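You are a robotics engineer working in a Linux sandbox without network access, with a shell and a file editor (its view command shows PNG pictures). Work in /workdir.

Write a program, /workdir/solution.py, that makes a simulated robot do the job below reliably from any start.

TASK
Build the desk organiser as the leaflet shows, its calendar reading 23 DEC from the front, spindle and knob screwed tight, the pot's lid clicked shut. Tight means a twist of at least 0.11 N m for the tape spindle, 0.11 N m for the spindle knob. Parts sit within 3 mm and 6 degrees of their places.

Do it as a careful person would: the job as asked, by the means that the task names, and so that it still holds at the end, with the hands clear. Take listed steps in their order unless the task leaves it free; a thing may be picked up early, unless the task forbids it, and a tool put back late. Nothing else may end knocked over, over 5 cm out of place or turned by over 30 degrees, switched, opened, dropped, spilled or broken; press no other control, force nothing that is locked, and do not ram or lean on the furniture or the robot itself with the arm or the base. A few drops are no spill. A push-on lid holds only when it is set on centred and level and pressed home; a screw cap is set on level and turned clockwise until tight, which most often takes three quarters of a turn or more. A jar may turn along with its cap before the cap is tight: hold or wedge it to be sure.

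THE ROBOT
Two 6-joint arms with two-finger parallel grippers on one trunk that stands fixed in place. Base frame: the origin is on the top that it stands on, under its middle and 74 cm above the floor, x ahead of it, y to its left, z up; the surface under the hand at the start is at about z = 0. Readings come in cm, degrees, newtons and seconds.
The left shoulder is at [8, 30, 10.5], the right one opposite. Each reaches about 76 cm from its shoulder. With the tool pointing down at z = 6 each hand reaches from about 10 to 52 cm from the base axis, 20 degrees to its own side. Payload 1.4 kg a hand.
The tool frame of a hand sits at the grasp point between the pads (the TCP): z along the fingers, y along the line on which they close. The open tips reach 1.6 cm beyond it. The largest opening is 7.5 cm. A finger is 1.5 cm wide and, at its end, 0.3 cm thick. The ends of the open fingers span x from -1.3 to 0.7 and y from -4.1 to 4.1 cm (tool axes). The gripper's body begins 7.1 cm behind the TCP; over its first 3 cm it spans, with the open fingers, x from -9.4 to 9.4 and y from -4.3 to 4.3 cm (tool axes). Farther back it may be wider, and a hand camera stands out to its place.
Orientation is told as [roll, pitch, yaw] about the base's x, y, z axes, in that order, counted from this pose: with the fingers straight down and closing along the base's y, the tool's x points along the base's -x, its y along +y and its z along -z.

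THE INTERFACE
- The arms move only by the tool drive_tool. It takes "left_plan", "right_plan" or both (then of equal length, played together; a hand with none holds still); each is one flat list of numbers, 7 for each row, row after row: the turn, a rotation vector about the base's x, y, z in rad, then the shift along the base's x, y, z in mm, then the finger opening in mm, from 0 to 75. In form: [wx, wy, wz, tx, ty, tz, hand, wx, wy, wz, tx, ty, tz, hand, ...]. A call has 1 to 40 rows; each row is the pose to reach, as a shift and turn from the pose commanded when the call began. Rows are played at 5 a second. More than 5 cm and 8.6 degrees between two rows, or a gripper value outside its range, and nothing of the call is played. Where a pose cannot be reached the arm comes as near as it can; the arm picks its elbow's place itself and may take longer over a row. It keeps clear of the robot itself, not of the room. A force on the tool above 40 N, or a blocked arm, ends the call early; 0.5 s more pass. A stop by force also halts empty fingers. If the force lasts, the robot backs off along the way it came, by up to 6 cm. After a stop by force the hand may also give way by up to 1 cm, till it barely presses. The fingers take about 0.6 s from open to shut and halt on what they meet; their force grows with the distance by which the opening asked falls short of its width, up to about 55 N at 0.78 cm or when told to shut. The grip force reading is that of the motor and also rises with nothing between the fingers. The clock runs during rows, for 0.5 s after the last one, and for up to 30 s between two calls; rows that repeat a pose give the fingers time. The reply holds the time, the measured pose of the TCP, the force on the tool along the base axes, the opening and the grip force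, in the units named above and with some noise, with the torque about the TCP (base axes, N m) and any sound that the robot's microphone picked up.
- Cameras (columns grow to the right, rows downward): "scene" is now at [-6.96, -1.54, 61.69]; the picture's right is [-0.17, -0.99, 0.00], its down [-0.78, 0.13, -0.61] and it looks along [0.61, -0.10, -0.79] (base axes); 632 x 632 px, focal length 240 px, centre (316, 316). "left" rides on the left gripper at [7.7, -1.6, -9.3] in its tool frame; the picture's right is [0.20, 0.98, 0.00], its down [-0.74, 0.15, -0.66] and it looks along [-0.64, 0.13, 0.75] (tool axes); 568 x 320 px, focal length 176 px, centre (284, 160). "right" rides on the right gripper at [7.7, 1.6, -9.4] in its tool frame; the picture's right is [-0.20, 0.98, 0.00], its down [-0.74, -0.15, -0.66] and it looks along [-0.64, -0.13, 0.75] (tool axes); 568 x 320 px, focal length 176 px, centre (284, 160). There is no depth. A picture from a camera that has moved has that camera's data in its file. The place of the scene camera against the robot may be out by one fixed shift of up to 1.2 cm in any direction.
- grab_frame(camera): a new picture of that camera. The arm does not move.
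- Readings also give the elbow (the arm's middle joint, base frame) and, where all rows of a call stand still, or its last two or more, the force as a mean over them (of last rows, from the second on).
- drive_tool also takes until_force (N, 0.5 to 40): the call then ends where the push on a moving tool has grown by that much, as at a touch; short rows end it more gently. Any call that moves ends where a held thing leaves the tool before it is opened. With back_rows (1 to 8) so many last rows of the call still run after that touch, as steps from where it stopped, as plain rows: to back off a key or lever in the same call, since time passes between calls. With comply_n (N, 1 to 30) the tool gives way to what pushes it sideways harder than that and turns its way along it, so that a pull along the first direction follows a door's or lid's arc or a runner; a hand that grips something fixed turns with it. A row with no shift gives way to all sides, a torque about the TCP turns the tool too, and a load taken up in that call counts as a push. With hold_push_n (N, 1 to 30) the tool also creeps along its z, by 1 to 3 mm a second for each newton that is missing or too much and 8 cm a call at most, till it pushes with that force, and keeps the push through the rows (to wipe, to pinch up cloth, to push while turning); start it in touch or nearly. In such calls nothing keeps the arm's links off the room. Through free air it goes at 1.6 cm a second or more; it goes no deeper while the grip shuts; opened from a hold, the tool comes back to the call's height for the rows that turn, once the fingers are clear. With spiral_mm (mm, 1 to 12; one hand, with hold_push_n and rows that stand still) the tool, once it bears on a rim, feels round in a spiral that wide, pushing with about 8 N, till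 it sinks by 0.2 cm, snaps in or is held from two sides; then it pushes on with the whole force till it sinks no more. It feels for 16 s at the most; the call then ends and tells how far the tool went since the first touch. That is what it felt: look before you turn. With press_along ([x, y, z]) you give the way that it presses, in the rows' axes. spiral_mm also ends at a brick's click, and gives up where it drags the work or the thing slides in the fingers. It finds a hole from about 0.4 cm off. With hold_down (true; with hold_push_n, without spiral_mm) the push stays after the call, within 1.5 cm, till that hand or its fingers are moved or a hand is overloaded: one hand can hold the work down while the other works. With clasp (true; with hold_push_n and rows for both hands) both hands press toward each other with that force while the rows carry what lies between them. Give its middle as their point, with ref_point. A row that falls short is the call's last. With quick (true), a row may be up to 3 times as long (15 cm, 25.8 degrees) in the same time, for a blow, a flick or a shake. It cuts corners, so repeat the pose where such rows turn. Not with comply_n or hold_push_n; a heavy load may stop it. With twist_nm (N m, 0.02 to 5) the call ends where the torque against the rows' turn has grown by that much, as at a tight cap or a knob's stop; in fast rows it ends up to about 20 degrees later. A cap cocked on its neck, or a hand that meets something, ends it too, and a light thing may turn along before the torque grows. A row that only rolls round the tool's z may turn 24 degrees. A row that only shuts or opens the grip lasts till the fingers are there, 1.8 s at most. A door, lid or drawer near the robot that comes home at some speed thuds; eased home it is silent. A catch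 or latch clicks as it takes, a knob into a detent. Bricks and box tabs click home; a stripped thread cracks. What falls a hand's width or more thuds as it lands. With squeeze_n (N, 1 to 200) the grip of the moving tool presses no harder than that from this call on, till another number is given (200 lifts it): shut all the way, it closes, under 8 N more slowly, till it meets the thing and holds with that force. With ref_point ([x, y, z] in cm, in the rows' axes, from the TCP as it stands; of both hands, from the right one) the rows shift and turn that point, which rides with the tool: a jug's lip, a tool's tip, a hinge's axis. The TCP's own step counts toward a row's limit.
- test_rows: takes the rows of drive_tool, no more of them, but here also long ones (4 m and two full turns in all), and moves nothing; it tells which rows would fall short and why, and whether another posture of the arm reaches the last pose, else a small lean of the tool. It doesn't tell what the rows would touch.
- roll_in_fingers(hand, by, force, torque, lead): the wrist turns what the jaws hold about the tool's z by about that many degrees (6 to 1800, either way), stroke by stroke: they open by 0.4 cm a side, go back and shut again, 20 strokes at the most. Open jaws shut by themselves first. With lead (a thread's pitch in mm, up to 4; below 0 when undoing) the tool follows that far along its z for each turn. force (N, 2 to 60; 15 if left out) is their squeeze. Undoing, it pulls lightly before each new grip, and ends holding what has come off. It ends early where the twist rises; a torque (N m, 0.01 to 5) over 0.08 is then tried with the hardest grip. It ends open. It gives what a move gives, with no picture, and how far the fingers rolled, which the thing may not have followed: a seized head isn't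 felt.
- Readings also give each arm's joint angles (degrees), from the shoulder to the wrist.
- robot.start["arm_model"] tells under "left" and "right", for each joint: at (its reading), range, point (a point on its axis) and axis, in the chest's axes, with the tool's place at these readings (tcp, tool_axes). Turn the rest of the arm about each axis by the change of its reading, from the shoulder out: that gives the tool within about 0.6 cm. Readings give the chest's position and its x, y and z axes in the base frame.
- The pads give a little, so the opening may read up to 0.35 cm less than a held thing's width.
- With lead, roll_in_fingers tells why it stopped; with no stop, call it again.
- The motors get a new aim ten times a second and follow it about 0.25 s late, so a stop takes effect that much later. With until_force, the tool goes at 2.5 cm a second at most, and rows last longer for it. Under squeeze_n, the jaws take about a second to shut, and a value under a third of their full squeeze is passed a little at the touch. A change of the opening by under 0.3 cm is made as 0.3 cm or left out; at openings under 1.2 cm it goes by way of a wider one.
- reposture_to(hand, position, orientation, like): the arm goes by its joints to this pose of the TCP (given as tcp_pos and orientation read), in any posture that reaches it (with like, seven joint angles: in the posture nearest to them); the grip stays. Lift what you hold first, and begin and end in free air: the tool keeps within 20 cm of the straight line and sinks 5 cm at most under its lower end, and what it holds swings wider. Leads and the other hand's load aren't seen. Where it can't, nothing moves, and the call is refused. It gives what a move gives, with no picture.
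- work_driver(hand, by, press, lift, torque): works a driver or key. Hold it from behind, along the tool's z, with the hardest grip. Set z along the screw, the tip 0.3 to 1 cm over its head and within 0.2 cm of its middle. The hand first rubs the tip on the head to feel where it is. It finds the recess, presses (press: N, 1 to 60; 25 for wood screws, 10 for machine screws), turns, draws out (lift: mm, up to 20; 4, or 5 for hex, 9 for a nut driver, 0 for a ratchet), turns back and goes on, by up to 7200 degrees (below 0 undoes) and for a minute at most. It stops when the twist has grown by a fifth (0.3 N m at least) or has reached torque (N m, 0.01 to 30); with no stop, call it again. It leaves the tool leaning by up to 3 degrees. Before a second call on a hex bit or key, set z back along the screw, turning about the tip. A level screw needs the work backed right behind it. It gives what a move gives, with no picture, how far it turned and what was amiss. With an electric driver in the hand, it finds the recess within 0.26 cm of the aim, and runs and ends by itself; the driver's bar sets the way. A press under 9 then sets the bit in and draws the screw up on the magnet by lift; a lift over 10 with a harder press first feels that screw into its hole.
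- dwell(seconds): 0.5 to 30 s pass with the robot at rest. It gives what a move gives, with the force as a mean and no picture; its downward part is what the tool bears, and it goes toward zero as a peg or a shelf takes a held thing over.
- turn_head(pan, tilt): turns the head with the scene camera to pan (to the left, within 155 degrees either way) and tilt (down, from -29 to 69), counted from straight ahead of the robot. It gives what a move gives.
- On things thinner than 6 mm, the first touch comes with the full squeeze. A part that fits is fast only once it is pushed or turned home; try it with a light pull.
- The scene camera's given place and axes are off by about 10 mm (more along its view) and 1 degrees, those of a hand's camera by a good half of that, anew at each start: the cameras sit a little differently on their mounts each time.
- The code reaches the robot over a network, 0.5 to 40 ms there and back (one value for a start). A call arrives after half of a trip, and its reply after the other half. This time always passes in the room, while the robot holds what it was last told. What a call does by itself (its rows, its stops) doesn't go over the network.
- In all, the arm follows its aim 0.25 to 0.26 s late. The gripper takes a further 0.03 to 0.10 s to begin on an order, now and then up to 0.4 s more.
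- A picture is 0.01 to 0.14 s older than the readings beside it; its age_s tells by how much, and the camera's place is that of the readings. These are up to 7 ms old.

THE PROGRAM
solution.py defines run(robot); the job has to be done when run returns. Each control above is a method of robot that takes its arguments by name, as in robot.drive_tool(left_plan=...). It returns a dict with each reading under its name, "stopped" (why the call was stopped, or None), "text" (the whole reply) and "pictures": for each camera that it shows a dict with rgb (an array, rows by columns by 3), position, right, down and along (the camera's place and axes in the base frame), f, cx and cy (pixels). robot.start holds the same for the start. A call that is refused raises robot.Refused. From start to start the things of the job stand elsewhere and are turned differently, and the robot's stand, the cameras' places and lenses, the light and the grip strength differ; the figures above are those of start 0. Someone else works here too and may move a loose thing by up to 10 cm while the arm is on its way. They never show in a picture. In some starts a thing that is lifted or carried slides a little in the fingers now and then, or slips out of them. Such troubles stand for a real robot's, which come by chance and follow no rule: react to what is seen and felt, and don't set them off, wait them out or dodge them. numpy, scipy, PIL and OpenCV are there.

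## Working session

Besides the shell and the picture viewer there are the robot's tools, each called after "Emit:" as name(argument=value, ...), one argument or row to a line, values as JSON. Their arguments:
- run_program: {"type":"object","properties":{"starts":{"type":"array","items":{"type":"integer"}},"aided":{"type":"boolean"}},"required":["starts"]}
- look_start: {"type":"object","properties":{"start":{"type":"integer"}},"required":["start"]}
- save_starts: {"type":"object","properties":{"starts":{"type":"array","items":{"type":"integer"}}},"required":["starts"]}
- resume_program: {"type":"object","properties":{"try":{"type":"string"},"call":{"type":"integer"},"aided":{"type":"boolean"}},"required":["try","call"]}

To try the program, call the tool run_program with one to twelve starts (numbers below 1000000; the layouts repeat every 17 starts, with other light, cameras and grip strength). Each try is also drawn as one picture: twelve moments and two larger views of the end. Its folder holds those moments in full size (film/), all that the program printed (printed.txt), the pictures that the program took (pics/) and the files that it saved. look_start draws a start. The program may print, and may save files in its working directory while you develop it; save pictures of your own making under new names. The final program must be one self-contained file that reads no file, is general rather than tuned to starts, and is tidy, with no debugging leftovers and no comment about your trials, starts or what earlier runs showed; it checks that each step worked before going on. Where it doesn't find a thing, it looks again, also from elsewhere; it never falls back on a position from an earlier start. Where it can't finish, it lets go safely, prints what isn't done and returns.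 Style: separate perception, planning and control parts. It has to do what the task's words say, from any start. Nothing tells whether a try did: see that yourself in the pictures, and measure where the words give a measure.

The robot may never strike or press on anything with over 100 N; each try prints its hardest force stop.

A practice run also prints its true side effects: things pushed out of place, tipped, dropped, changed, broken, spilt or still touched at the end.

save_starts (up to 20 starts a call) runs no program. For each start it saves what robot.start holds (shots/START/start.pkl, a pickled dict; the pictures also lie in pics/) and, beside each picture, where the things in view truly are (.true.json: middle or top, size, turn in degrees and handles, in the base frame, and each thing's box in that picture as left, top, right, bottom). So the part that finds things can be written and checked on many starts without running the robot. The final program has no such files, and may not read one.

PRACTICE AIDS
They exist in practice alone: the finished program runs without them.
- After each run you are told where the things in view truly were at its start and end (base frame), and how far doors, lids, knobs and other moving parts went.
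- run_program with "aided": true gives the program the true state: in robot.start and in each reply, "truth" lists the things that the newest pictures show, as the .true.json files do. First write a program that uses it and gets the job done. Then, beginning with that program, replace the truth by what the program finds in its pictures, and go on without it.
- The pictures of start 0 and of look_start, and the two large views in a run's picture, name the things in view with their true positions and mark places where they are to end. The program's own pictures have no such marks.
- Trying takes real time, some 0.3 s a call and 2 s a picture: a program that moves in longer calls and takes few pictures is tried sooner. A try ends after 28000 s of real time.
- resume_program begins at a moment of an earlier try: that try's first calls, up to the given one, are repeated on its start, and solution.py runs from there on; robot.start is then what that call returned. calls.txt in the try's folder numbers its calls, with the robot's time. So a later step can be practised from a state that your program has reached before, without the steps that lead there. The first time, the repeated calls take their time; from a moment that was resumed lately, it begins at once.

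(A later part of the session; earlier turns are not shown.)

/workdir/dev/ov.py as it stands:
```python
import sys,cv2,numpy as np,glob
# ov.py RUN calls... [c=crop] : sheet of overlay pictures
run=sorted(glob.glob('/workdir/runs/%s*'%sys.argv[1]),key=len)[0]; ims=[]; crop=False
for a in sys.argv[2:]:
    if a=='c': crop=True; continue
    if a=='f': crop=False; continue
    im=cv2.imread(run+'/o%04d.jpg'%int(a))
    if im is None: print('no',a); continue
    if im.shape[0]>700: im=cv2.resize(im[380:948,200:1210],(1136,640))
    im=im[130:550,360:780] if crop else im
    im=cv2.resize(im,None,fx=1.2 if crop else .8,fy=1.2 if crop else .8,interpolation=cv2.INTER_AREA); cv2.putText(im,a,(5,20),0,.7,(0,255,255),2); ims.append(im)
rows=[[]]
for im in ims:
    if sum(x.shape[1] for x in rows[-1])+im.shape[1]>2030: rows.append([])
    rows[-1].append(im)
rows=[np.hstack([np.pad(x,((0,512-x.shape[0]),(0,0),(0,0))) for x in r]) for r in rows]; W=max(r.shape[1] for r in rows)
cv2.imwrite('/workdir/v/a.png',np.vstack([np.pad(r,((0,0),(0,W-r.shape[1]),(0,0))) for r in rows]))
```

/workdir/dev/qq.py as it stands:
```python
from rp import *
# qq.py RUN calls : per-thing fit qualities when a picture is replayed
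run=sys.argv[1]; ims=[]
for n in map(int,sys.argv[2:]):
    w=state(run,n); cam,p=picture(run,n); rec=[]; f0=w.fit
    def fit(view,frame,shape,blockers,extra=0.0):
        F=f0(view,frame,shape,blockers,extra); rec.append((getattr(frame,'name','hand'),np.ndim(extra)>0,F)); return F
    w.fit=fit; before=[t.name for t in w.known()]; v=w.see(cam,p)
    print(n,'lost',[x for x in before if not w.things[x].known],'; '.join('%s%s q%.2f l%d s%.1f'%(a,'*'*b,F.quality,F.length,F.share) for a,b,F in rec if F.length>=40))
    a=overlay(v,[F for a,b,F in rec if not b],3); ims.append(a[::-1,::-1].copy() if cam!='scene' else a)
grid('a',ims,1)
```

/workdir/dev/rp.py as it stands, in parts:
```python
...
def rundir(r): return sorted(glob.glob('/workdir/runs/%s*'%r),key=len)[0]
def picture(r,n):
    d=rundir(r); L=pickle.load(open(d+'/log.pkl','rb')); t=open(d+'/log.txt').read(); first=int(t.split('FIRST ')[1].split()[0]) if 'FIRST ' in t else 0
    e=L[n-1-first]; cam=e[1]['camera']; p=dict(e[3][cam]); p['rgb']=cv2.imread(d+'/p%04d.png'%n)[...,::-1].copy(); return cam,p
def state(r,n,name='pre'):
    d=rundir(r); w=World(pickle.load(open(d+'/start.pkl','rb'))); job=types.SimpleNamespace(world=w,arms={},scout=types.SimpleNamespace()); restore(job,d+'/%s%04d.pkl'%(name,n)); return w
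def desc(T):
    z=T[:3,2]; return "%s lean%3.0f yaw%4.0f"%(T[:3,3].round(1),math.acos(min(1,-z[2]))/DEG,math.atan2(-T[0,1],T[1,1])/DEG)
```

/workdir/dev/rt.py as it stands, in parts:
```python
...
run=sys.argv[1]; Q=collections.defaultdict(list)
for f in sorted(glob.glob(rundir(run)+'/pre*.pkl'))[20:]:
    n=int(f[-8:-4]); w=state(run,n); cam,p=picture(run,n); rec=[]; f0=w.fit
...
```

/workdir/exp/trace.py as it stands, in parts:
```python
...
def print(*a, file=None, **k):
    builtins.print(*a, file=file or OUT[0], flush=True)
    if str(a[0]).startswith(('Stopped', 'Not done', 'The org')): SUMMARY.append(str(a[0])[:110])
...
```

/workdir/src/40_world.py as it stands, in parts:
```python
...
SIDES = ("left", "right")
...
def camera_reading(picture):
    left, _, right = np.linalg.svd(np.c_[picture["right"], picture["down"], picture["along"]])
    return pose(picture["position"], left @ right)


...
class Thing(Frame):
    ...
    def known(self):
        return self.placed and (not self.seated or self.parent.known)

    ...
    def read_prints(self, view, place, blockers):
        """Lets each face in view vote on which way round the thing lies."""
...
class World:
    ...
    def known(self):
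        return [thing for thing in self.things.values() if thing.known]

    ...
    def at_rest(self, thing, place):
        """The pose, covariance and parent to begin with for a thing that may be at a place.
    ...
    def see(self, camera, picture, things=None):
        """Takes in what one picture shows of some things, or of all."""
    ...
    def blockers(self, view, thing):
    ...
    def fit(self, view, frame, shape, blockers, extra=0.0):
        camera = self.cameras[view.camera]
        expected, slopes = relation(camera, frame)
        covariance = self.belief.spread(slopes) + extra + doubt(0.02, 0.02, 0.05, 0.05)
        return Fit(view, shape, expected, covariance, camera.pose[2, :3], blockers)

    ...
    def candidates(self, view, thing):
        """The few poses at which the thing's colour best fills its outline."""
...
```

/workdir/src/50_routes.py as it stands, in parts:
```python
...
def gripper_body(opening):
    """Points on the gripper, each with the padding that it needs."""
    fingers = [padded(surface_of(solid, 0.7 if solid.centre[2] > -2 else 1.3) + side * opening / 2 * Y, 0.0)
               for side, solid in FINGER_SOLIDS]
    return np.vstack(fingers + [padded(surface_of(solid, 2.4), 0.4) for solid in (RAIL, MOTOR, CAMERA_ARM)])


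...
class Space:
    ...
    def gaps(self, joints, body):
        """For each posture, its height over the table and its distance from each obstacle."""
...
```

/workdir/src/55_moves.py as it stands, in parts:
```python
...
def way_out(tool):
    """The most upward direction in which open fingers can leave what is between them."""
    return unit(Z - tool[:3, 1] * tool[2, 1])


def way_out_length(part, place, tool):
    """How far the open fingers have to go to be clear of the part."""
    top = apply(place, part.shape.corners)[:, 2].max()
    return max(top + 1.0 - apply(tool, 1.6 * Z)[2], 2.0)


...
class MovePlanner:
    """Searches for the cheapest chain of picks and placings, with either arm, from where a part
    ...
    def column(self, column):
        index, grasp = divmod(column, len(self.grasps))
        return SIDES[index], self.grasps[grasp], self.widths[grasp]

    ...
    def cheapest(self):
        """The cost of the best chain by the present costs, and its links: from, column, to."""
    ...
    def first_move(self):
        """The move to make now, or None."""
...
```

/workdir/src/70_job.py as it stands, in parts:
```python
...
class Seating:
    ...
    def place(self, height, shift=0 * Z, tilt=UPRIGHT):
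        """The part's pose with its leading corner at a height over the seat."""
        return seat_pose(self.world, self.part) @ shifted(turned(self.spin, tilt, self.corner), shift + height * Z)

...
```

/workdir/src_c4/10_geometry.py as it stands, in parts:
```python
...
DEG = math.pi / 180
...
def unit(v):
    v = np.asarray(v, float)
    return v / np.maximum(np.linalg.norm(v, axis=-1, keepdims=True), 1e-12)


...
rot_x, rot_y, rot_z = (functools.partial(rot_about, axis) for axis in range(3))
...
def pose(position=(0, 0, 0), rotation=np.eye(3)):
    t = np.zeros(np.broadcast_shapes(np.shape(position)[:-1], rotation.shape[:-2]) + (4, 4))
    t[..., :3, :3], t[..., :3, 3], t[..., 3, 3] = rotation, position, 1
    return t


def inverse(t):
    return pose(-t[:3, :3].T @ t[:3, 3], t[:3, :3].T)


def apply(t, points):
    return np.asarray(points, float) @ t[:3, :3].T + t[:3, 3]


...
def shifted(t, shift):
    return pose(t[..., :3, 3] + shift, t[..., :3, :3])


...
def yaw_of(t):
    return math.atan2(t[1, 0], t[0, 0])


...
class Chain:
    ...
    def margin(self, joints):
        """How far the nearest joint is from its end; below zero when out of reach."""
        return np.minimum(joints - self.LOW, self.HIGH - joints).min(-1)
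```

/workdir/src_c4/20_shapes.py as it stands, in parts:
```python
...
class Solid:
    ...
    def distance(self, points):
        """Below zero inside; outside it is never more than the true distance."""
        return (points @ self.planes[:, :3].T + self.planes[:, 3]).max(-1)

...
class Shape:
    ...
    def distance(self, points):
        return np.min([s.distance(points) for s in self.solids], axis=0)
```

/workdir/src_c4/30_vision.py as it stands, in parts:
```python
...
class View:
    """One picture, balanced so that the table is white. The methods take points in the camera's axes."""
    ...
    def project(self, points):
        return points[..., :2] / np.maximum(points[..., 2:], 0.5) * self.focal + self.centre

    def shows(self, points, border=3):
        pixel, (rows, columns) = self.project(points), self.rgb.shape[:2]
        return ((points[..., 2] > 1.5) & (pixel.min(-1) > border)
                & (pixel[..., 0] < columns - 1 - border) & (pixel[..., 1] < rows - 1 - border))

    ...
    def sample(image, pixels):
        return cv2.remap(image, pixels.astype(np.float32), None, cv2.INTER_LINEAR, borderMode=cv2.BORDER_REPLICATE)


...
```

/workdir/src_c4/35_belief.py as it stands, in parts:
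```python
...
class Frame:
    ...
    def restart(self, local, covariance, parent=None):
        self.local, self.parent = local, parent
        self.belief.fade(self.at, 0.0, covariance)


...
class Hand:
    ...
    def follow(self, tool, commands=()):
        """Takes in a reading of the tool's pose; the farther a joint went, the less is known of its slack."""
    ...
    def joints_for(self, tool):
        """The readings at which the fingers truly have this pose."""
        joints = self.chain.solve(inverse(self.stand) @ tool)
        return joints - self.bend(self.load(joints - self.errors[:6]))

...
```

```bash
cd /workdir/dev; cat rp.py; cat > bs.py <<'E'
from rp import *
import glob
# bs.py : the base search in each run's first scene picture
for d in sorted(glob.glob('/workdir/runs/01[2-6]_start*')):
    run=d.split('/')[-1]
    try: w=state(run,7); cam,p=picture(run,7)
    except Exception as e: continue
    if cam!='scene': continue
    v=w.see(cam,p); t=w.base
    places,cov=w.candidates(v,t); bl=w.blockers(v,t); out=[]
    for pl in places:
        for flip in (0,1):
            q=pl@pose(rotation=rot_z(flip*math.pi)); t.restart(*w.at_rest(t,q)); F=w.fit(v,t,t.shape,bl)
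            P=w.cameras['scene'].pose@F.place
            out.append('%s(%.0f,%.0f,%.0f)q%.2f'%('f' if flip else '',P[0,3],P[1,3],yaw_of(P)/DEG,F.quality))
    print(run,' '.join(out[:8]))
E
OMP_NUM_THREADS=1 python3 bs.py
```

```text
from t1 import *
import types
src=open('/workdir/exp/trace.py').read(); exec(src[src.index('def restore'):src.index('def trace_view')])
def rundir(r): return sorted(glob.glob('/workdir/runs/%s*'%r),key=len)[0]
def picture(r,n):
    d=rundir(r); L=pickle.load(open(d+'/log.pkl','rb')); t=open(d+'/log.txt').read(); first=int(t.split('FIRST ')[1].split()[0]) if 'FIRST ' in t else 0
    e=L[n-1-first]; cam=e[1]['camera']; p=dict(e[3][cam]); p['rgb']=cv2.imread(d+'/p%04d.png'%n)[...,::-1].copy(); return cam,p
def state(r,n,name='pre'):
    d=rundir(r); w=World(pickle.load(open(d+'/start.pkl','rb'))); job=types.SimpleNamespace(world=w,arms={},scout=types.SimpleNamespace()); restore(job,d+'/%s%04d.pkl'%(name,n)); return w
def desc(T):
    z=T[:3,2]; return "%s lean%3.0f yaw%4.0f"%(T[:3,3].round(1),math.acos(min(1,-z[2]))/DEG,math.atan2(-T[0,1],T[1,1])/DEG)
012_start0 (28,-18,91)q0.73 f(28,-18,-88)q0.99 (28,-18,92)q0.73 f(28,-18,-88)q0.99 (28,-18,92)q0.73 f(28,-18,-88)q0.99 (28,-28,-89)q0.66 f(28,-28,91)q0.60
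012_start1 (29,-17,-90)q1.00 f(29,-17,90)q0.73 (29,-17,90)q0.74 f(29,-17,-90)q1.00 (29,-17,90)q0.74 f(29,-17,-90)q1.00 (29,-23,-89)q0.76 f(29,-23,91)q0.64
012_start16 (30,-15,-93)q0.99 f(30,-15,87)q0.74 (30,-15,86)q0.74 f(30,-15,-94)q0.99 (30,-15,86)q0.74 f(30,-15,-94)q0.99 (30,-20,-94)q0.75 f(30,-20,86)q0.60
012_start3 (31,-15,-93)q0.99 f(32,-15,87)q0.75 (32,-15,86)q0.75 f(31,-15,-93)q0.99 (32,-15,86)q0.75 f(31,-15,-93)q0.99 (31,-15,-93)q0.99 f(31,-15,87)q0.75
012_start4 (29,-20,92)q0.73 f(29,-20,-88)q1.00 (29,-20,92)q0.73 f(29,-20,-88)q1.00 (29,-20,92)q0.72 f(29,-20,-88)q1.00 (29,-20,-88)q1.00 f(29,-20,92)q0.74
012_start9 (29,-17,86)q0.73 f(29,-17,-94)q0.99 (29,-17,-94)q0.98 f(29,-17,86)q0.74 (29,-17,86)q0.73 f(29,-17,-94)q0.98 (29,-21,-95)q0.74 f(29,-22,86)q0.58
013_start0 (28,-18,91)q0.76 f(28,-18,-88)q0.99 (28,-18,92)q0.73 f(28,-18,-88)q1.00 (28,-18,92)q0.73 f(28,-18,-88)q0.99 (28,-28,-89)q0.67 f(28,-28,91)q0.59
013_start1 (29,-17,-90)q1.00 f(29,-17,90)q0.73 (29,-17,90)q0.74 f(29,-17,-90)q1.00 (29,-17,90)q0.74 f(29,-17,-90)q1.00 (29,-23,-89)q0.76 f(29,-23,91)q0.62
013_start10 (28,-18,-89)q0.99 f(28,-18,91)q0.70 (28,-18,91)q0.72 f(28,-18,-89)q0.99 (28,-22,-89)q0.74 f(28,-24,91)q0.66 (28,-18,90)q0.71 f(28,-18,-90)q0.99
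013_start6 (30,-19,93)q0.77 f(30,-19,-87)q1.00 (30,-19,93)q0.75 f(30,-19,-87)q1.00 (30,-19,-87)q1.00 f(30,-19,93)q0.77 (30,-19,93)q0.75 f(30,-19,-87)q1.00
013_start8 (29,-18,89)q0.72 f(29,-18,-91)q1.00 (29,-18,-91)q1.00 f(29,-18,89)q0.72 (29,-18,89)q0.72 f(29,-18,-91)q1.00 (29,-15,89)q0.64 f(29,-18,-91)q1.00
013_start9 (29,-17,86)q0.73 f(29,-17,-94)q0.99 (29,-17,-94)q0.99 f(29,-17,86)q0.73 (29,-17,86)q0.73 f(29,-17,-94)q0.99 (29,-21,-95)q0.73 f(29,-22,86)q0.59
014_start17 (27,-19,91)q0.69 f(27,-19,-89)q0.99 (27,-19,91)q0.69 f(27,-19,-89)q0.99 (27,-19,-89)q0.98 f(27,-19,91)q0.69 (27,-29,-90)q0.59 f(28,-30,91)q0.53
014_start18 (30,-18,-90)q0.96 f(30,-18,90)q0.70 (30,-18,90)q0.70 f(30,-18,-90)q0.96 (30,-18,89)q0.70 f(30,-18,-90)q0.96 (29,-24,-90)q0.74 f(30,-23,90)q0.64
014_start20 (30,-17,87)q0.73 f(30,-17,-92)q0.99 (30,-17,-92)q0.99 f(30,-17,88)q0.74 (30,-17,87)q0.73 f(30,-17,-93)q0.99 (30,-17,-92)q0.99 f(30,-17,88)q0.73
014_start21 (29,-19,-88)q0.99 f(30,-19,92)q0.76 (30,-19,92)q0.75 f(30,-19,-88)q0.99 (29,-19,-87)q0.99 f(30,-19,93)q0.75 (30,-19,91)q0.73 f(30,-19,-88)q0.99
014_start22 (31,-16,97)q0.69 f(30,-16,-82)q0.97 (30,-16,-82)q0.98 f(30,-16,98)q0.68 (31,-16,97)q0.68 f(30,-16,-83)q0.97 (31,-22,-83)q0.68 f(31,-21,98)q0.56
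014_start26 (31,-17,-94)q0.99 f(31,-17,86)q0.71 (31,-17,86)q0.72 f(31,-17,-94)q0.99 (31,-17,86)q0.71 f(31,-17,-94)q0.99 (30,-24,-94)q0.71 f(30,-22,87)q0.61
015_start20 (30,-17,87)q0.72 f(30,-17,-92)q0.99 (30,-17,-92)q0.99 f(30,-17,88)q0.73 (30,-17,87)q0.73 f(30,-17,-93)q0.99 (30,-17,-92)q0.99 f(30,-17,88)q0.73
016_start19 (30,-16,-92)q0.99 f(30,-16,88)q0.75 (30,-16,88)q0.76 f(30,-16,-92)q0.99 (30,-22,-91)q0.75 f(30,-24,88)q0.64 (30,-16,88)q0.77 f(30,-16,-92)q0.99
016_start23 (30,-20,93)q0.70 f(30,-19,-87)q0.96 (30,-20,94)q0.69 f(30,-19,-87)q0.97 (30,-19,-87)q0.96 f(30,-20,93)q0.69 (30,-22,94)q0.62 f(30,-19,-86)q0.95
016_start24 (28,-15,84)q0.75 f(28,-15,-96)q0.99 (28,-15,-96)q0.99 f(28,-15,84)q0.75 (28,-15,84)q0.74 f(28,-15,-96)q0.99 (28,-15,83)q0.74 f(28,-15,-96)q0.99
016_start25 (29,-16,-91)q1.00 f(29,-16,89)q0.74 (29,-16,89)q0.74 f(29,-16,-91)q1.00 (29,-16,89)q0.74 f(29,-16,-91)q1.00 (28,-22,-92)q0.72 f(29,-20,89)q0.64
016_start27 (28,-20,90)q0.69 f(27,-20,-89)q0.97 (28,-20,91)q0.70 f(27,-20,-89)q0.97 (27,-26,-90)q0.69 f(28,-25,91)q0.62 (28,-20,90)q0.68 f(27,-20,-90)q0.97
016_start28 (30,-18,86)q0.69 f(30,-18,-94)q0.98 (30,-18,85)q0.70 f(30,-18,-94)q0.99 (30,-18,86)q0.70 f(30,-18,-94)q0.98 (30,-18,-94)q0.99 f(30,-18,86)q0.69
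016_start29 (30,-16,-89)q0.99 f(31,-16,90)q0.72 (31,-16,90)q0.72 f(30,-16,-90)q0.99 (31,-16,90)q0.73 f(30,-16,-90)q0.99 (31,-16,90)q0.73 f(30,-16,-90)q0.99
016_start30 (29,-16,91)q0.72 f(29,-16,-89)q0.98 (29,-16,-89)q0.98 f(29,-16,91)q0.70 (29,-16,91)q0.72 f(29,-16,-89)q0.98 (29,-16,-88)q0.98 f(29,-18,91)q0.63
016_start31 (31,-18,90)q0.70 f(31,-18,-90)q1.00 (30,-18,-90)q1.00 f(31,-18,90)q0.70 (31,-18,90)q0.70 f(31,-18,-90)q1.00 (31,-18,90)q0.70 f(31,-18,-90)q0.99
016_start32 (27,-15,90)q0.74 f(27,-15,-90)q1.00 (27,-15,-90)q1.00 f(27,-15,90)q0.74 (27,-18,90)q0.63 f(27,-15,-90)q1.00 (27,-11,90)q0.59 f(27,-15,-90)q1.00
016_start33 (31,-16,-93)q0.99 f(31,-16,87)q0.74 (31,-16,86)q0.74 f(31,-16,-93)q1.00 (31,-16,86)q0.74 f(31,-16,-93)q1.00 (31,-22,-94)q0.73 f(31,-21,86)q0.63
016_start35 (29,-17,-89)q0.99 f(29,-17,91)q0.76 (29,-17,90)q0.77 f(29,-17,-89)q0.99 (29,-23,-89)q0.78 f(29,-22,90)q0.66 (29,-17,90)q0.76 f(29,-17,-90)q0.99
```

```bash
cd /workdir; for r in runs/016_*; do echo $r held: $(grep -c '^  held' $r/log.txt) nobase: $(grep -cE '^  held (True|False) False' $r/log.txt) nopart: $(grep -cE '^  held False' $r/log.txt) scene-nobase $(grep -cE '^  scene (True|False) False' $r/log.txt) scene-nopart $(grep -cE '^  scene False' $r/log.txt); done; for s in 29 30 31; do echo == $s; grep -B7 -A5 'something has moved' runs/016_start$s/log.txt | cut -c1-200; done
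```

```text
runs/016_start19 held: 53 nobase: 0 nopart: 0 scene-nobase 0 scene-nopart 0
runs/016_start23 held: 38 nobase: 0 nopart: 0 scene-nobase 0 scene-nopart 0
runs/016_start24 held: 3 nobase: 0 nopart: 0 scene-nobase 0 scene-nopart 0
runs/016_start25 held: 52 nobase: 0 nopart: 0 scene-nobase 0 scene-nopart 1
runs/016_start27 held: 8 nobase: 8 nopart: 0 scene-nobase 0 scene-nopart 0
runs/016_start28 held: 56 nobase: 5 nopart: 0 scene-nobase 0 scene-nopart 0
runs/016_start29 held: 54 nobase: 1 nopart: 6 scene-nobase 0 scene-nopart 1
runs/016_start30 held: 52 nobase: 0 nopart: 0 scene-nobase 0 scene-nopart 0
runs/016_start31 held: 59 nobase: 1 nopart: 3 scene-nobase 0 scene-nopart 1
runs/016_start32 held: 54 nobase: 0 nopart: 0 scene-nobase 0 scene-nopart 0
runs/016_start33 held: 53 nobase: 4 nopart: 7 scene-nobase 0 scene-nopart 0
runs/016_start35 held: 44 nobase: 0 nopart: 0 scene-nobase 0 scene-nopart 2
== 29
  view teal cube [20.  15.   2.5] right
  look 81 right teal cube:missing:illegible, orange cup:illegible, yellow cup:illegible
  view teal cube [14.  12.   2.5] right
  look 83 right teal cube:illegible, orange cup:illegible, yellow cup:illegible
MOVE call 83 cpu 10 pink roll right [ 22.1 -63.4   2.2] lean14 yaw-90 -> [ 26.  -30.3   3.9] lean0 yaw-1 seat
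  look 86 right teal cube:illegible, orange cup:illegible, yellow cup:illegible
  pick pink roll seen True [-5.44 -0.33 -0.35] [-14.37   0.06   0.06]
  SETBACK something has moved
MOVE call 86 cpu 11 pink roll right [ 16.7 -63.3   1.8] lean0 yaw-90 -> [ 26.  -30.3   3.9] lean0 yaw-1 seat
  look 88 right teal cube:illegible, orange cup:illegible, yellow cup:illegible
  pick pink roll seen True [ 0.07 -0.04  0.03] [-0.12 -0.   -0.  ]
  settle [0.46 0.1  0.26] [ 0.09 -0.43  0.02]
  settle [0.12 0.03 0.23] [ 0.04 -0.34  0.07]
== 30
  down True [-0.04  0.02  0.13]
   > 403 drive_tool {'until_force': 32} t 943.9 F [1.6, 1.1, 21.4] grip 1.44 54.2  ['heard: snap']
  look 406 right 
  released True [-0.03 -0.02 -0.  ] 0.23
MOVE call 406 cpu 43 teal cup right [ 39.9 -45.8   8.2] lean0 yaw-130 -> [ 32.3 -14.1   8.8] lean0 yaw-80 seat
  look 408 right 
  pick teal cup seen True [-6.95 -2.47 -0.  ] [0.27 0.03 0.  ]
  SETBACK something has moved
MOVE call 408 cpu 44 teal cup right [ 33.  -48.3   8.2] lean0 yaw-140 -> [ 32.3 -14.1   8.8] lean0 yaw-80 seat
  look 410 right 
  pick teal cup seen True [ 0.02  0.01 -0.  ] [-0.06  0.04  0.  ]
  settle [ 0.26 -0.03  0.25] [-0.63  0.15 -0.38]
  settle [-0.1   0.1  -0.11] [0.65 0.04 0.2 ]
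== 31
  settle [ 0.06  0.04 -0.17] [ 0.18 -0.09 -0.28]
  settle [0.07 0.02 0.03] [-0.13  0.01 -0.38]
  gripped 4.41 4.6
  grasped None
  merits [0.34]
  look 222 right teal cup:missing
  held True True [ 0.01 -0.02 -0.04 -0.4  -0.11 -0.  ] [ 0.01 -0.13  5.35]
  SETBACK something has moved
  view teal cup [ 47.  -54.    2.5] None
  view teal cup [ 35.  -60.    2.5] None
  view teal cup [ 47.  -48.    2.5] None
  look 224 scene teal cup?:illegible
  view teal cup [ 37.85 -50.16   5.32] None
```

```bash
cd /workdir; tail -32 runs/016_start23/log.txt | cut -c1-200 | head -20; cd dev; cat d3.py; ls ../runs/016_start23/snap* | tail -3;  ls ../runs/016_start23/pre* | tail -3
```

```text
  settle [ 0.03  0.02 -0.13] [-0.09  0.02 -0.01]
  gripped 3.52 3.6
  grasped None
  merits [0.23 0.17 0.15 0.08 0.13 0.19 0.18]
  look 353 right orange cup:illegible
  held True True [ 0.11 -0.    0.06 -0.   -0.33  0.09] [ 0.27 -0.01  3.14]
  lead [1. 1. 0.]
  look 355 right orange cup:illegible
  held True True [ 0.1  -0.    0.06  0.03 -0.12  0.07] [-0.11 -0.21  1.23]
  settle [ 0.17 -0.05  0.1 ] [-0.37 -0.19 -0.17]
  settle [0.15 0.02 0.11] [-0.42  0.09  0.13]
  settle [-0.03 -0.01 -0.03] [ 0.18 -0.01 -0.13]
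  probe 0.33 [-0.06 -0.13  0.04]
  slid [ 0.12  0.09 -0.02]
  probe 0.2 [-0.03 -0.02 -0.02]
  look 362 right orange cup:illegible
  held True True [ 0.09 -0.    0.06  0.07  0.32  0.08] [ 0.03 -0.06 -0.04]
  down True [ 0.03 -0.06 -0.05]
  look 364 right orange cup:illegible
  released True [-0.01 -0.03 -0.02] 0.15
from rp import *
run,name=sys.argv[1],sys.argv[2]
n=int(sorted(glob.glob(rundir(run)+'/snap*.pkl'))[0][-8:-4]); w=state(run,n,'snap')
for k in PARTS:
    t=w.things[k.name]
    if k.name==name: break
    t.attach(None); t.local=seat_pose(w,t); w.review(t)
P=MovePlanner(w,t,0.7); print('src',np.isfinite(P.costs[P.roles=='source']).sum(),'seat',np.isfinite(P.costs[P.roles=='seat']).sum(), t.pose[:3,3].round(1), t.pose[:3,:3].round(1).tolist(),t.votes.round(1))
t0=time.time(); m=P.first_move(); print(m and (m.side,desc(t.pose@m.grasp),m.spot is None),time.time()-t0,len(P.exact),len(P.places))
for role in ('source','seat','spot'):
    e=[P.costs[x] for x in P.exact if P.roles[x[0]]==role]; print(role,len(e),np.isfinite(e).sum(), np.round(sorted(e)[:3],1))
c,ch=P.cheapest(); print(c)
for a,col,b in ch: s,g,_=P.column(col); print(s,desc(P.places[a]@g),desc(P.places[b]@g),P.costs[a,col].round(1),P.costs[b,col].round(1),(a,col) in P.exact,(b,col) in P.exact)
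../runs/016_start23/snap0308.pkl
../runs/016_start23/snap0333.pkl
../runs/016_start23/snap0345.pkl
../runs/016_start23/pre0355.pkl
../runs/016_start23/pre0362.pkl
../runs/016_start23/pre0364.pkl
```

```bash
cd /workdir/dev; cat > d4.py <<'E'
from rp import *
run,n,name=sys.argv[1],int(sys.argv[2]),sys.argv[3]
w=state(run,n); cam,p=picture(run,n); w.see(cam,p); t=w.things[name]
print([x.name for x in w.known() if not (x.sure or x.fixture)], t.pose[:3,3].round(2), t.pose[:3,:3].round(2).tolist(),t.votes.round(1))
for gap in (0.7,0.35):
    P=MovePlanner(w,t,gap); print('src',np.isfinite(P.costs[P.roles=='source']).sum(),'seat',np.isfinite(P.costs[P.roles=='seat']).sum())
    t0=time.time(); m=P.first_move(); print(m and (m.side,desc(t.pose@m.grasp),m.spot is None),time.time()-t0,len(P.exact),len(P.places))
    for role in ('source','seat','spot'):
        e=[P.costs[x] for x in P.exact if P.roles[x[0]]==role]; print(role,len(e),np.isfinite(e).sum(), np.round(sorted(e)[:3],1))
    c,ch=P.cheapest(); print(c)
    for a,col,b in ch: s,g,_=P.column(col); print(s,desc(P.places[a]@g),desc(P.places[b]@g),P.costs[a,col].round(1),P.costs[b,col].round(1),(a,col) in P.exact,(b,col) in P.exact)
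E
OMP_NUM_THREADS=1 python3 d4.py 016_start23 364 "month bar"; grep -A1 'MOVE.*month bar' ../runs/016_*/log.txt | grep MOVE | cut -c9-200
```

```text
[] [22.17 18.39  3.06] [[0.01, 1.0, 0.01], [-1.0, 0.01, -0.0], [-0.0, -0.01, 1.0]] [5.6 4.9 4.4 4.1 4.3 8.  4.3 4.8]
src 40 seat 38
None 1.1444900035858154 86 1154
source 15 13 [0.1 0.9 1.1]
seat 38 0 [inf inf inf]
spot 33 15 [0.1 0.1 0.1]
inf
src 40 seat 38
None 1.1874194145202637 105 1154
source 19 17 [0.5 0.6 0.6]
seat 38 0 [inf inf inf]
spot 48 21 [0.5 0.5 0.5]
inf
016_start19/log.txt:MOVE call 364 cpu 44 month bar left [23.7 18.8  4.3] lean0 yaw-94 -> [28.  7.  2.] lean0 yaw-135 spot
016_start19/log.txt:MOVE call 377 cpu 46 month bar right [27.6  6.7  2.4] lean7 yaw45 -> [ 24.9 -16.8   3.8] lean7 yaw88 seat
016_start25/log.txt:MOVE call 324 cpu 37 month bar left [21.8 18.7  4.7] lean15 yaw-90 -> [ 21.  -17.2   3.8] lean15 yaw-99 seat
016_start28/log.txt:MOVE call 348 cpu 38 month bar left [23.3 19.5  4.7] lean15 yaw-88 -> [ 24.2 -17.2   3.8] lean15 yaw-96 seat
016_start29/log.txt:MOVE call 369 cpu 39 month bar left [23.8 19.5  4.7] lean15 yaw-95 -> [ 24.4 -16.6   3.8] lean15 yaw-91 seat
016_start30/log.txt:MOVE call 347 cpu 37 month bar left [20.8 21.8  4.7] lean15 yaw-88 -> [ 23.1 -14.4   3.8] lean15 yaw-90 seat
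016_start31/log.txt:MOVE call 520 cpu 63 month bar left [23.7 18.4  4.7] lean15 yaw-91 -> [ 23.7 -17.6   3.8] lean15 yaw-94 seat
016_start32/log.txt:MOVE call 367 cpu 39 month bar left [21.  19.7  4.7] lean15 yaw-92 -> [ 21.5 -15.2   3.8] lean15 yaw-90 seat
016_start33/log.txt:MOVE call 330 cpu 36 month bar left [23.7 18.4  4.3] lean1 yaw-89 -> [28.  7.  2.] lean0 yaw-135 spot
016_start33/log.txt:MOVE call 343 cpu 38 month bar right [27.4  6.7  2.4] lean15 yaw45 -> [ 25.9 -15.6   3.8] lean15 yaw86 seat
016_start35/log.txt:MOVE call 337 cpu 40 month bar left [23.9 19.6  4.3] lean1 yaw-89 -> [25.  7.  2.] lean0 yaw-15 spot
016_start35/log.txt:MOVE call 350 cpu 41 month bar right [24.9  6.9  2.4] lean0 yaw164 -> [ 22.4 -16.3   3.9] lean0 yaw89 seat
```

```bash
cd /workdir/dev; cat > d5.py <<'E'
from rp import *
run,n,name=sys.argv[1],int(sys.argv[2]),sys.argv[3]
w=state(run,n); cam,p=picture(run,n); w.see(cam,p); t=w.things[name]
P=MovePlanner(w,t,0.7)
row=np.nonzero(P.roles=='seat')[0]
names={}
for side in SIDES:
    names[side]=['table','post']+[th.name for th in w.known() if th is not t for _ in th.shape.solids]
for r in row:
  for c in np.nonzero(np.isfinite(P.costs[r]))[0]:
    side,grasp,width=P.column(c); space=P.spaces[side]; place=P.places[r]; tool=place@grasp
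    length=max(way_out_length(t,place,tool),t.kind.entry+2)
    joints=space.hand.joints_for(shifted(tool,np.linspace(0,length,6)[:,None]*way_out(tool)))
    body=gripper_body(width+0.4); gaps=space.gaps(joints,body).min(0)
    own=(t.shape.distance(apply(grasp,body[:,:3]))-body[:,3]).min()
    o=np.argsort(gaps)[:3]
    print(side,desc(tool),'c%.1f'%P.costs[r,c],'own%.2f'%own,'m%.1f'%(space.hand.chain.margin(joints).min()/DEG),[(names[side][i],round(gaps[i],2)) for i in o])
E
OMP_NUM_THREADS=1 python3 d5.py 016_start23 364 "month bar" | sed 's/np.float64//g'
```

```text
left [ 23.4 -17.2   3.4] lean 45 yaw -88 c3.7 own0.20 m52.5 [('base', (-0.28)), ('yellow divider', (-0.14)), ('teal cube', (-0.06))]
left [ 23.4 -17.3   3.5] lean 38 yaw -88 c2.7 own0.20 m53.3 [('base', (-0.2)), ('yellow divider', (-0.13)), ('teal cube', (-0.06))]
left [ 23.4 -17.5   3.6] lean 30 yaw -88 c1.9 own0.20 m44.6 [('yellow divider', (-0.13)), ('base', (-0.11)), ('teal cube', (-0.06))]
left [ 23.4 -17.9   3.3] lean 23 yaw -88 c0.9 own0.20 m29.3 [('base', (-0.49)), ('yellow divider', (-0.13)), ('teal cube', (-0.06))]
left [ 23.4 -17.7   3.7] lean 23 yaw -88 c1.3 own0.20 m29.2 [('teal cube', (-0.06)), ('base', (-0.03)), ('yellow divider', (0.01))]
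left [ 23.4 -18.1   3.3] lean 15 yaw -88 c0.5 own0.20 m7.6 [('base', (-0.42)), ('teal cube', (-0.06)), ('orange cube', (-0.03))]
left [ 23.4 -17.9   3.8] lean 15 yaw -88 c1.0 own0.20 m6.8 [('teal cube', (-0.06)), ('orange cube', (0.06)), ('base', (0.07))]
right [ 23.4 -18.4   3.4] lean  0 yaw -88 c1.2 own0.20 m2.6 [('base', (-0.25)), ('teal cube', (-0.06)), ('orange cube', (-0.03))]
right [ 23.4 -18.4   3.9] lean  0 yaw -88 c1.6 own0.20 m2.6 [('teal cube', (-0.01)), ('orange cube', (0.02)), ('base', (0.25))]
right [ 23.4 -18.5   3.3] lean  7 yaw -88 c0.4 own0.20 m9.2 [('base', (-0.32)), ('orange cube', (-0.13)), ('teal cube', (-0.06))]
right [ 23.4 -18.6   3.8] lean  7 yaw -88 c0.8 own0.20 m9.4 [('orange cube', (-0.03)), ('teal cube', (-0.01)), ('base', (0.18))]
right [ 23.4 -18.7   3.3] lean 15 yaw -88 c0.6 own0.20 m15.8 [('base', (-0.38)), ('orange cube', (-0.28)), ('teal cube', (0.16))]
right [ 23.4 -18.8   3.8] lean 15 yaw -88 c0.9 own0.20 m16.3 [('orange cube', (-0.03)), ('base', (0.1)), ('teal cube', (0.21))]
right [ 23.4 -18.8   3.3] lean 22 yaw -88 c1.0 own0.20 m13.5 [('knob', (-0.78)), ('base', (-0.43)), ('blue roll', (-0.42))]
right [ 23.4 -19.    3.7] lean 22 yaw -88 c1.4 own0.20 m14.3 [('blue roll', (-0.44)), ('knob', (-0.31)), ('orange cube', (-0.17))]
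right [ 23.4 -19.    3.2] lean 30 yaw -88 c1.7 own0.20 m11.8 [('knob', (-1.01)), ('blue roll', (-0.95)), ('spindle', (-0.88))]
right [ 23.5 -19.2   3.6] lean 30 yaw -88 c2.1 own0.20 m12.6 [('knob', (-1.1)), ('blue roll', (-1.05)), ('green roll', (-0.6))]
right [ 23.5 -19.4   3.5] lean 37 yaw -88 c2.9 own0.20 m11.5 [('spindle', (-1.35)), ('blue roll', (-1.14)), ('green roll', (-1.07))]
right [ 23.5 -19.6   3.4] lean 45 yaw  92 c3.8 own0.20 m14.7 [('blue roll', (-1.13)), ('pink roll', (-1.12)), ('green roll', (-1.12))]
right [ 23.5 -19.4   3.5] lean 37 yaw  92 c2.8 own0.20 m16.5 [('blue roll', (-1.15)), ('green roll', (-1.08)), ('spindle', (-0.91))]
right [ 23.5 -19.2   3.6] lean 30 yaw  92 c2.0 own0.20 m18.8 [('knob', (-1.03)), ('spindle', (-1.01)), ('blue roll', (-0.97))]
right [ 23.4 -18.8   3.3] lean 22 yaw  92 c1.0 own0.20 m20.8 [('knob', (-0.97)), ('base', (-0.49)), ('orange cube', (-0.03))]
right [ 23.4 -19.    3.7] lean 22 yaw  92 c1.3 own0.20 m21.5 [('knob', (-0.87)), ('orange cube', (-0.03)), ('spindle', (-0.03))]
right [ 23.4 -18.7   3.3] lean 15 yaw  92 c0.5 own0.20 m23.9 [('base', (-0.42)), ('teal cube', (-0.06)), ('orange cube', (-0.03))]
right [ 23.4 -18.8   3.8] lean 15 yaw  92 c0.9 own0.20 m24.7 [('orange cube', (-0.03)), ('teal cube', (0.03)), ('base', (0.07))]
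right [ 23.4 -18.5   3.3] lean  7 yaw  92 c0.2 own0.20 m27.3 [('base', (-0.34)), ('teal cube', (-0.06)), ('orange cube', (-0.03))]
right [ 23.4 -18.6   3.8] lean  7 yaw  92 c0.6 own0.20 m28.1 [('orange cube', (-0.03)), ('teal cube', (0.03)), ('base', (0.16))]
right [ 23.4 -18.4   3.4] lean  0 yaw  92 c0.1 own0.20 m29.2 [('base', (-0.25)), ('teal cube', (-0.06)), ('orange cube', (-0.03))]
right [ 23.4 -18.4   3.9] lean  0 yaw  92 c0.5 own0.20 m28.0 [('teal cube', (-0.01)), ('orange cube', (0.02)), ('base', (0.25))]
right [ 23.4 -18.2   3.3] lean  8 yaw  92 c0.2 own0.20 m25.8 [('base', (-0.32)), ('teal cube', (-0.12)), ('orange cube', (-0.03))]
right [ 23.4 -18.1   3.8] lean  8 yaw  92 c0.6 own0.20 m24.6 [('teal cube', (-0.06)), ('orange cube', (0.02)), ('base', (0.18))]
right [ 23.4 -18.1   3.3] lean 15 yaw  92 c0.5 own0.20 m22.1 [('base', (-0.38)), ('teal cube', (-0.26)), ('yellow divider', (0.02))]
right [ 23.4 -17.9   3.8] lean 15 yaw  92 c0.9 own0.20 m20.9 [('teal cube', (-0.06)), ('yellow divider', (0.02)), ('base', (0.1))]
right [ 23.4 -17.9   3.3] lean 23 yaw  92 c0.9 own0.20 m18.0 [('yellow divider', (-0.51)), ('base', (-0.43)), ('teal cube', (-0.38))]
right [ 23.4 -17.7   3.7] lean 23 yaw  92 c1.3 own0.20 m16.9 [('yellow divider', (-0.51)), ('teal cube', (-0.16)), ('base', (0.03))]
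right [ 23.4 -17.8   3.2] lean 30 yaw  92 c1.6 own0.20 m13.7 [('white divider', (-0.55)), ('yellow divider', (-0.51)), ('base', (-0.47))]
right [ 23.4 -17.5   3.6] lean 30 yaw  92 c2.0 own0.20 m12.6 [('white divider', (-0.54)), ('yellow divider', (-0.51)), ('teal cube', (-0.38))]
right [ 23.4 -17.3   3.5] lean 38 yaw  92 c2.9 own0.20 m8.1 [('white divider', (-0.55)), ('yellow divider', (-0.52)), ('teal cube', (-0.15))]
```

```bash
cd /workdir; grep -n -A28 'MOVE call 410' runs/016_start35/log.txt | cut -c1-200; cd dev; OMP_NUM_THREADS=1 python3 qq.py 016_start35 412 414; cd ..;  python3 dev/ov.py 016_start35 f 412 414 416 426
```

```text
468:MOVE call 410 cpu 47 teal cup right [ 48.8 -56.4   2.8] lean45 yaw-3 -> [ 31.7 -16.2   8.6] lean45 yaw-81 seat
469-  look 412 right 
470-  pick teal cup seen False [ 0. -0. -0.] [ 0. -0.  0.]
471-  SETBACK the teal cup was not made out
472-  view teal cup [ 51.55 -56.51   2.43] right
473-  look 414 right 
474-MOVE call 414 cpu 47 teal cup right [ 48.8 -56.4   2.8] lean45 yaw-3 -> [ 31.7 -16.2   8.6] lean45 yaw-81 seat
475-  look 416 right 
476-  pick teal cup seen False [-0.  0.  0.] [-0.  0.  0.]
477-  SETBACK the teal cup was not made out
478-  view teal cup [ 51.55 -56.51   2.43] right
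479-  look 418 right teal cup:illegible
480-  view teal cup [ 51.55 -56.51   2.43] right
481-  look 420 right teal cup:illegible
482-  view teal cup [ 51.55 -56.51   2.43] right
483-  look 422 right teal cup:illegible
484-  view teal cup [ 51.55 -56.51   2.43] right
485-  look 424 right 
486-MOVE call 424 cpu 48 teal cup right [ 48.8 -56.4   2.8] lean45 yaw-3 -> [ 31.7 -16.2   8.6] lean45 yaw-81 seat
487-  look 426 right 
488-  pick teal cup seen False [-0.  0.  0.] [ 0.  0. -0.]
489-  SETBACK the teal cup was not made out
490-  view teal cup [ 51.54 -56.51   2.43] right
491-  look 428 right 
492-MOVE call 428 cpu 49 teal cup right [ 48.8 -56.4   2.9] lean45 yaw-3 -> [ 31.7 -16.2   8.6] lean45 yaw-81 seat
493-  look 430 right 
494-  pick teal cup seen False [-0.  0.  0.] [ 0.  0. -0.]
495-  SETBACK the teal cup was not made out
496-  view teal cup [ 51.54 -56.51   2.43] right
412 lost [] tray q1.00 l42 s0.1; leaflet q0.52 l289 s0.3; teal cup q0.68 l499 s1.0; teal cup* q0.68 l484 s1.0
414 lost [] tray q1.00 l66 s0.1; teal cup q0.81 l381 s1.0
```

View /workdir/v/a.png

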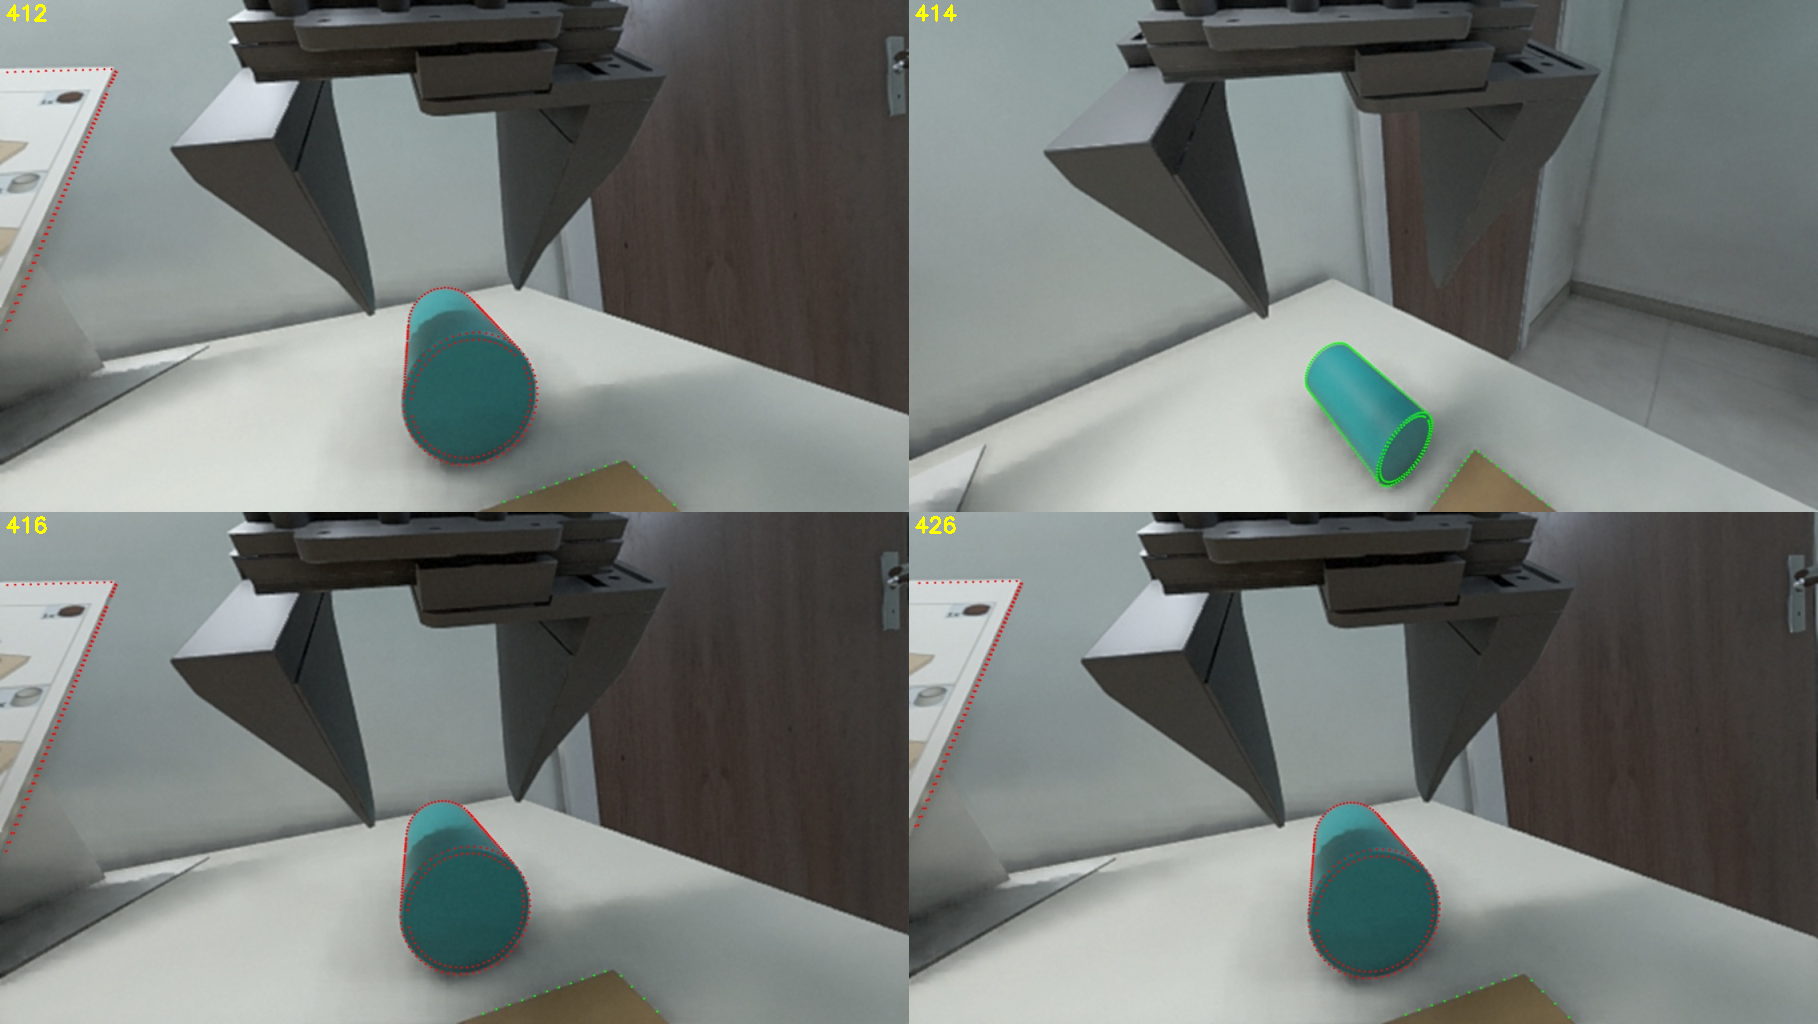

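```bash
cd /workdir/dev; cat > vs.py <<'E'
from rp import *
# vs.py part RUN... : end faces of a vessel as sampled, with votes
name=sys.argv[1]; tiles=[]
for run in sys.argv[2:]:
    k=0
    for f in sorted(glob.glob(rundir(run)+'/pre*.pkl')):
        n=int(f[-8:-4]); w=state(run,n); t=w.things[name]
        if not t.known or t.seated or t.holder: continue
        cam,p=picture(run,n); v=View(cam,p,w.whites.get(cam))
        if cam in SIDES: w.hands[cam].follow(camera_reading(p)@inverse(w.mounts[cam]))
        P=inverse(w.cameras[cam].pose)@t.pose
        if not v.shows(P[None,:3,3],15).all(): continue
        F=w.fit(v,t,t.shape,w.blockers(v,t))
        if F.quality<.6: continue
        P=F.place; s=-np.sign(P[:3,2]@P[:3,3]); c=apply(P,s*t.shape.size[2]/2*Z); sharp=-unit(c)@P[:3,2]*s*v.focal/c[2]
        if sharp<2.5: continue
        g=np.mgrid[-3:3:.04,-3:3:.04]; pts=apply(P,np.dstack([g[1],g[0],0*g[0]+s*t.shape.size[2]/2]).reshape(-1,3)).reshape(150,150,3)
        im=v.sample(v.rgb,v.project(pts)); im=(255*(im/255.)**.7).astype('u1'); v0=t.votes.copy(); t.read_prints(v,F.place,w.blockers(v,t))
        cv2.putText(im,'%s %d s%.1f'%(run[-2:],n,sharp),(2,12),0,.4,(255,0,0),1); cv2.putText(im,'%+d q%.2f %s'%(s,F.quality,(t.votes-v0).round(1)),(2,145),0,.38,(255,0,0),1)
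        tiles.append(im); k+=1
        if k>=12: break
while len(tiles)%12: tiles.append(0*tiles[0])
cv2.imwrite('/workdir/v/a.png',np.vstack([np.hstack(tiles[i:i+12]) for i in range(0,len(tiles),12)])[...,::-1])
E
OMP_NUM_THREADS=1 python3 vs.py "teal cup" 016_start35 012_start1 012_start3 014_start20 014_start18 016_start33 016_start30
```

```text
(no output)
```

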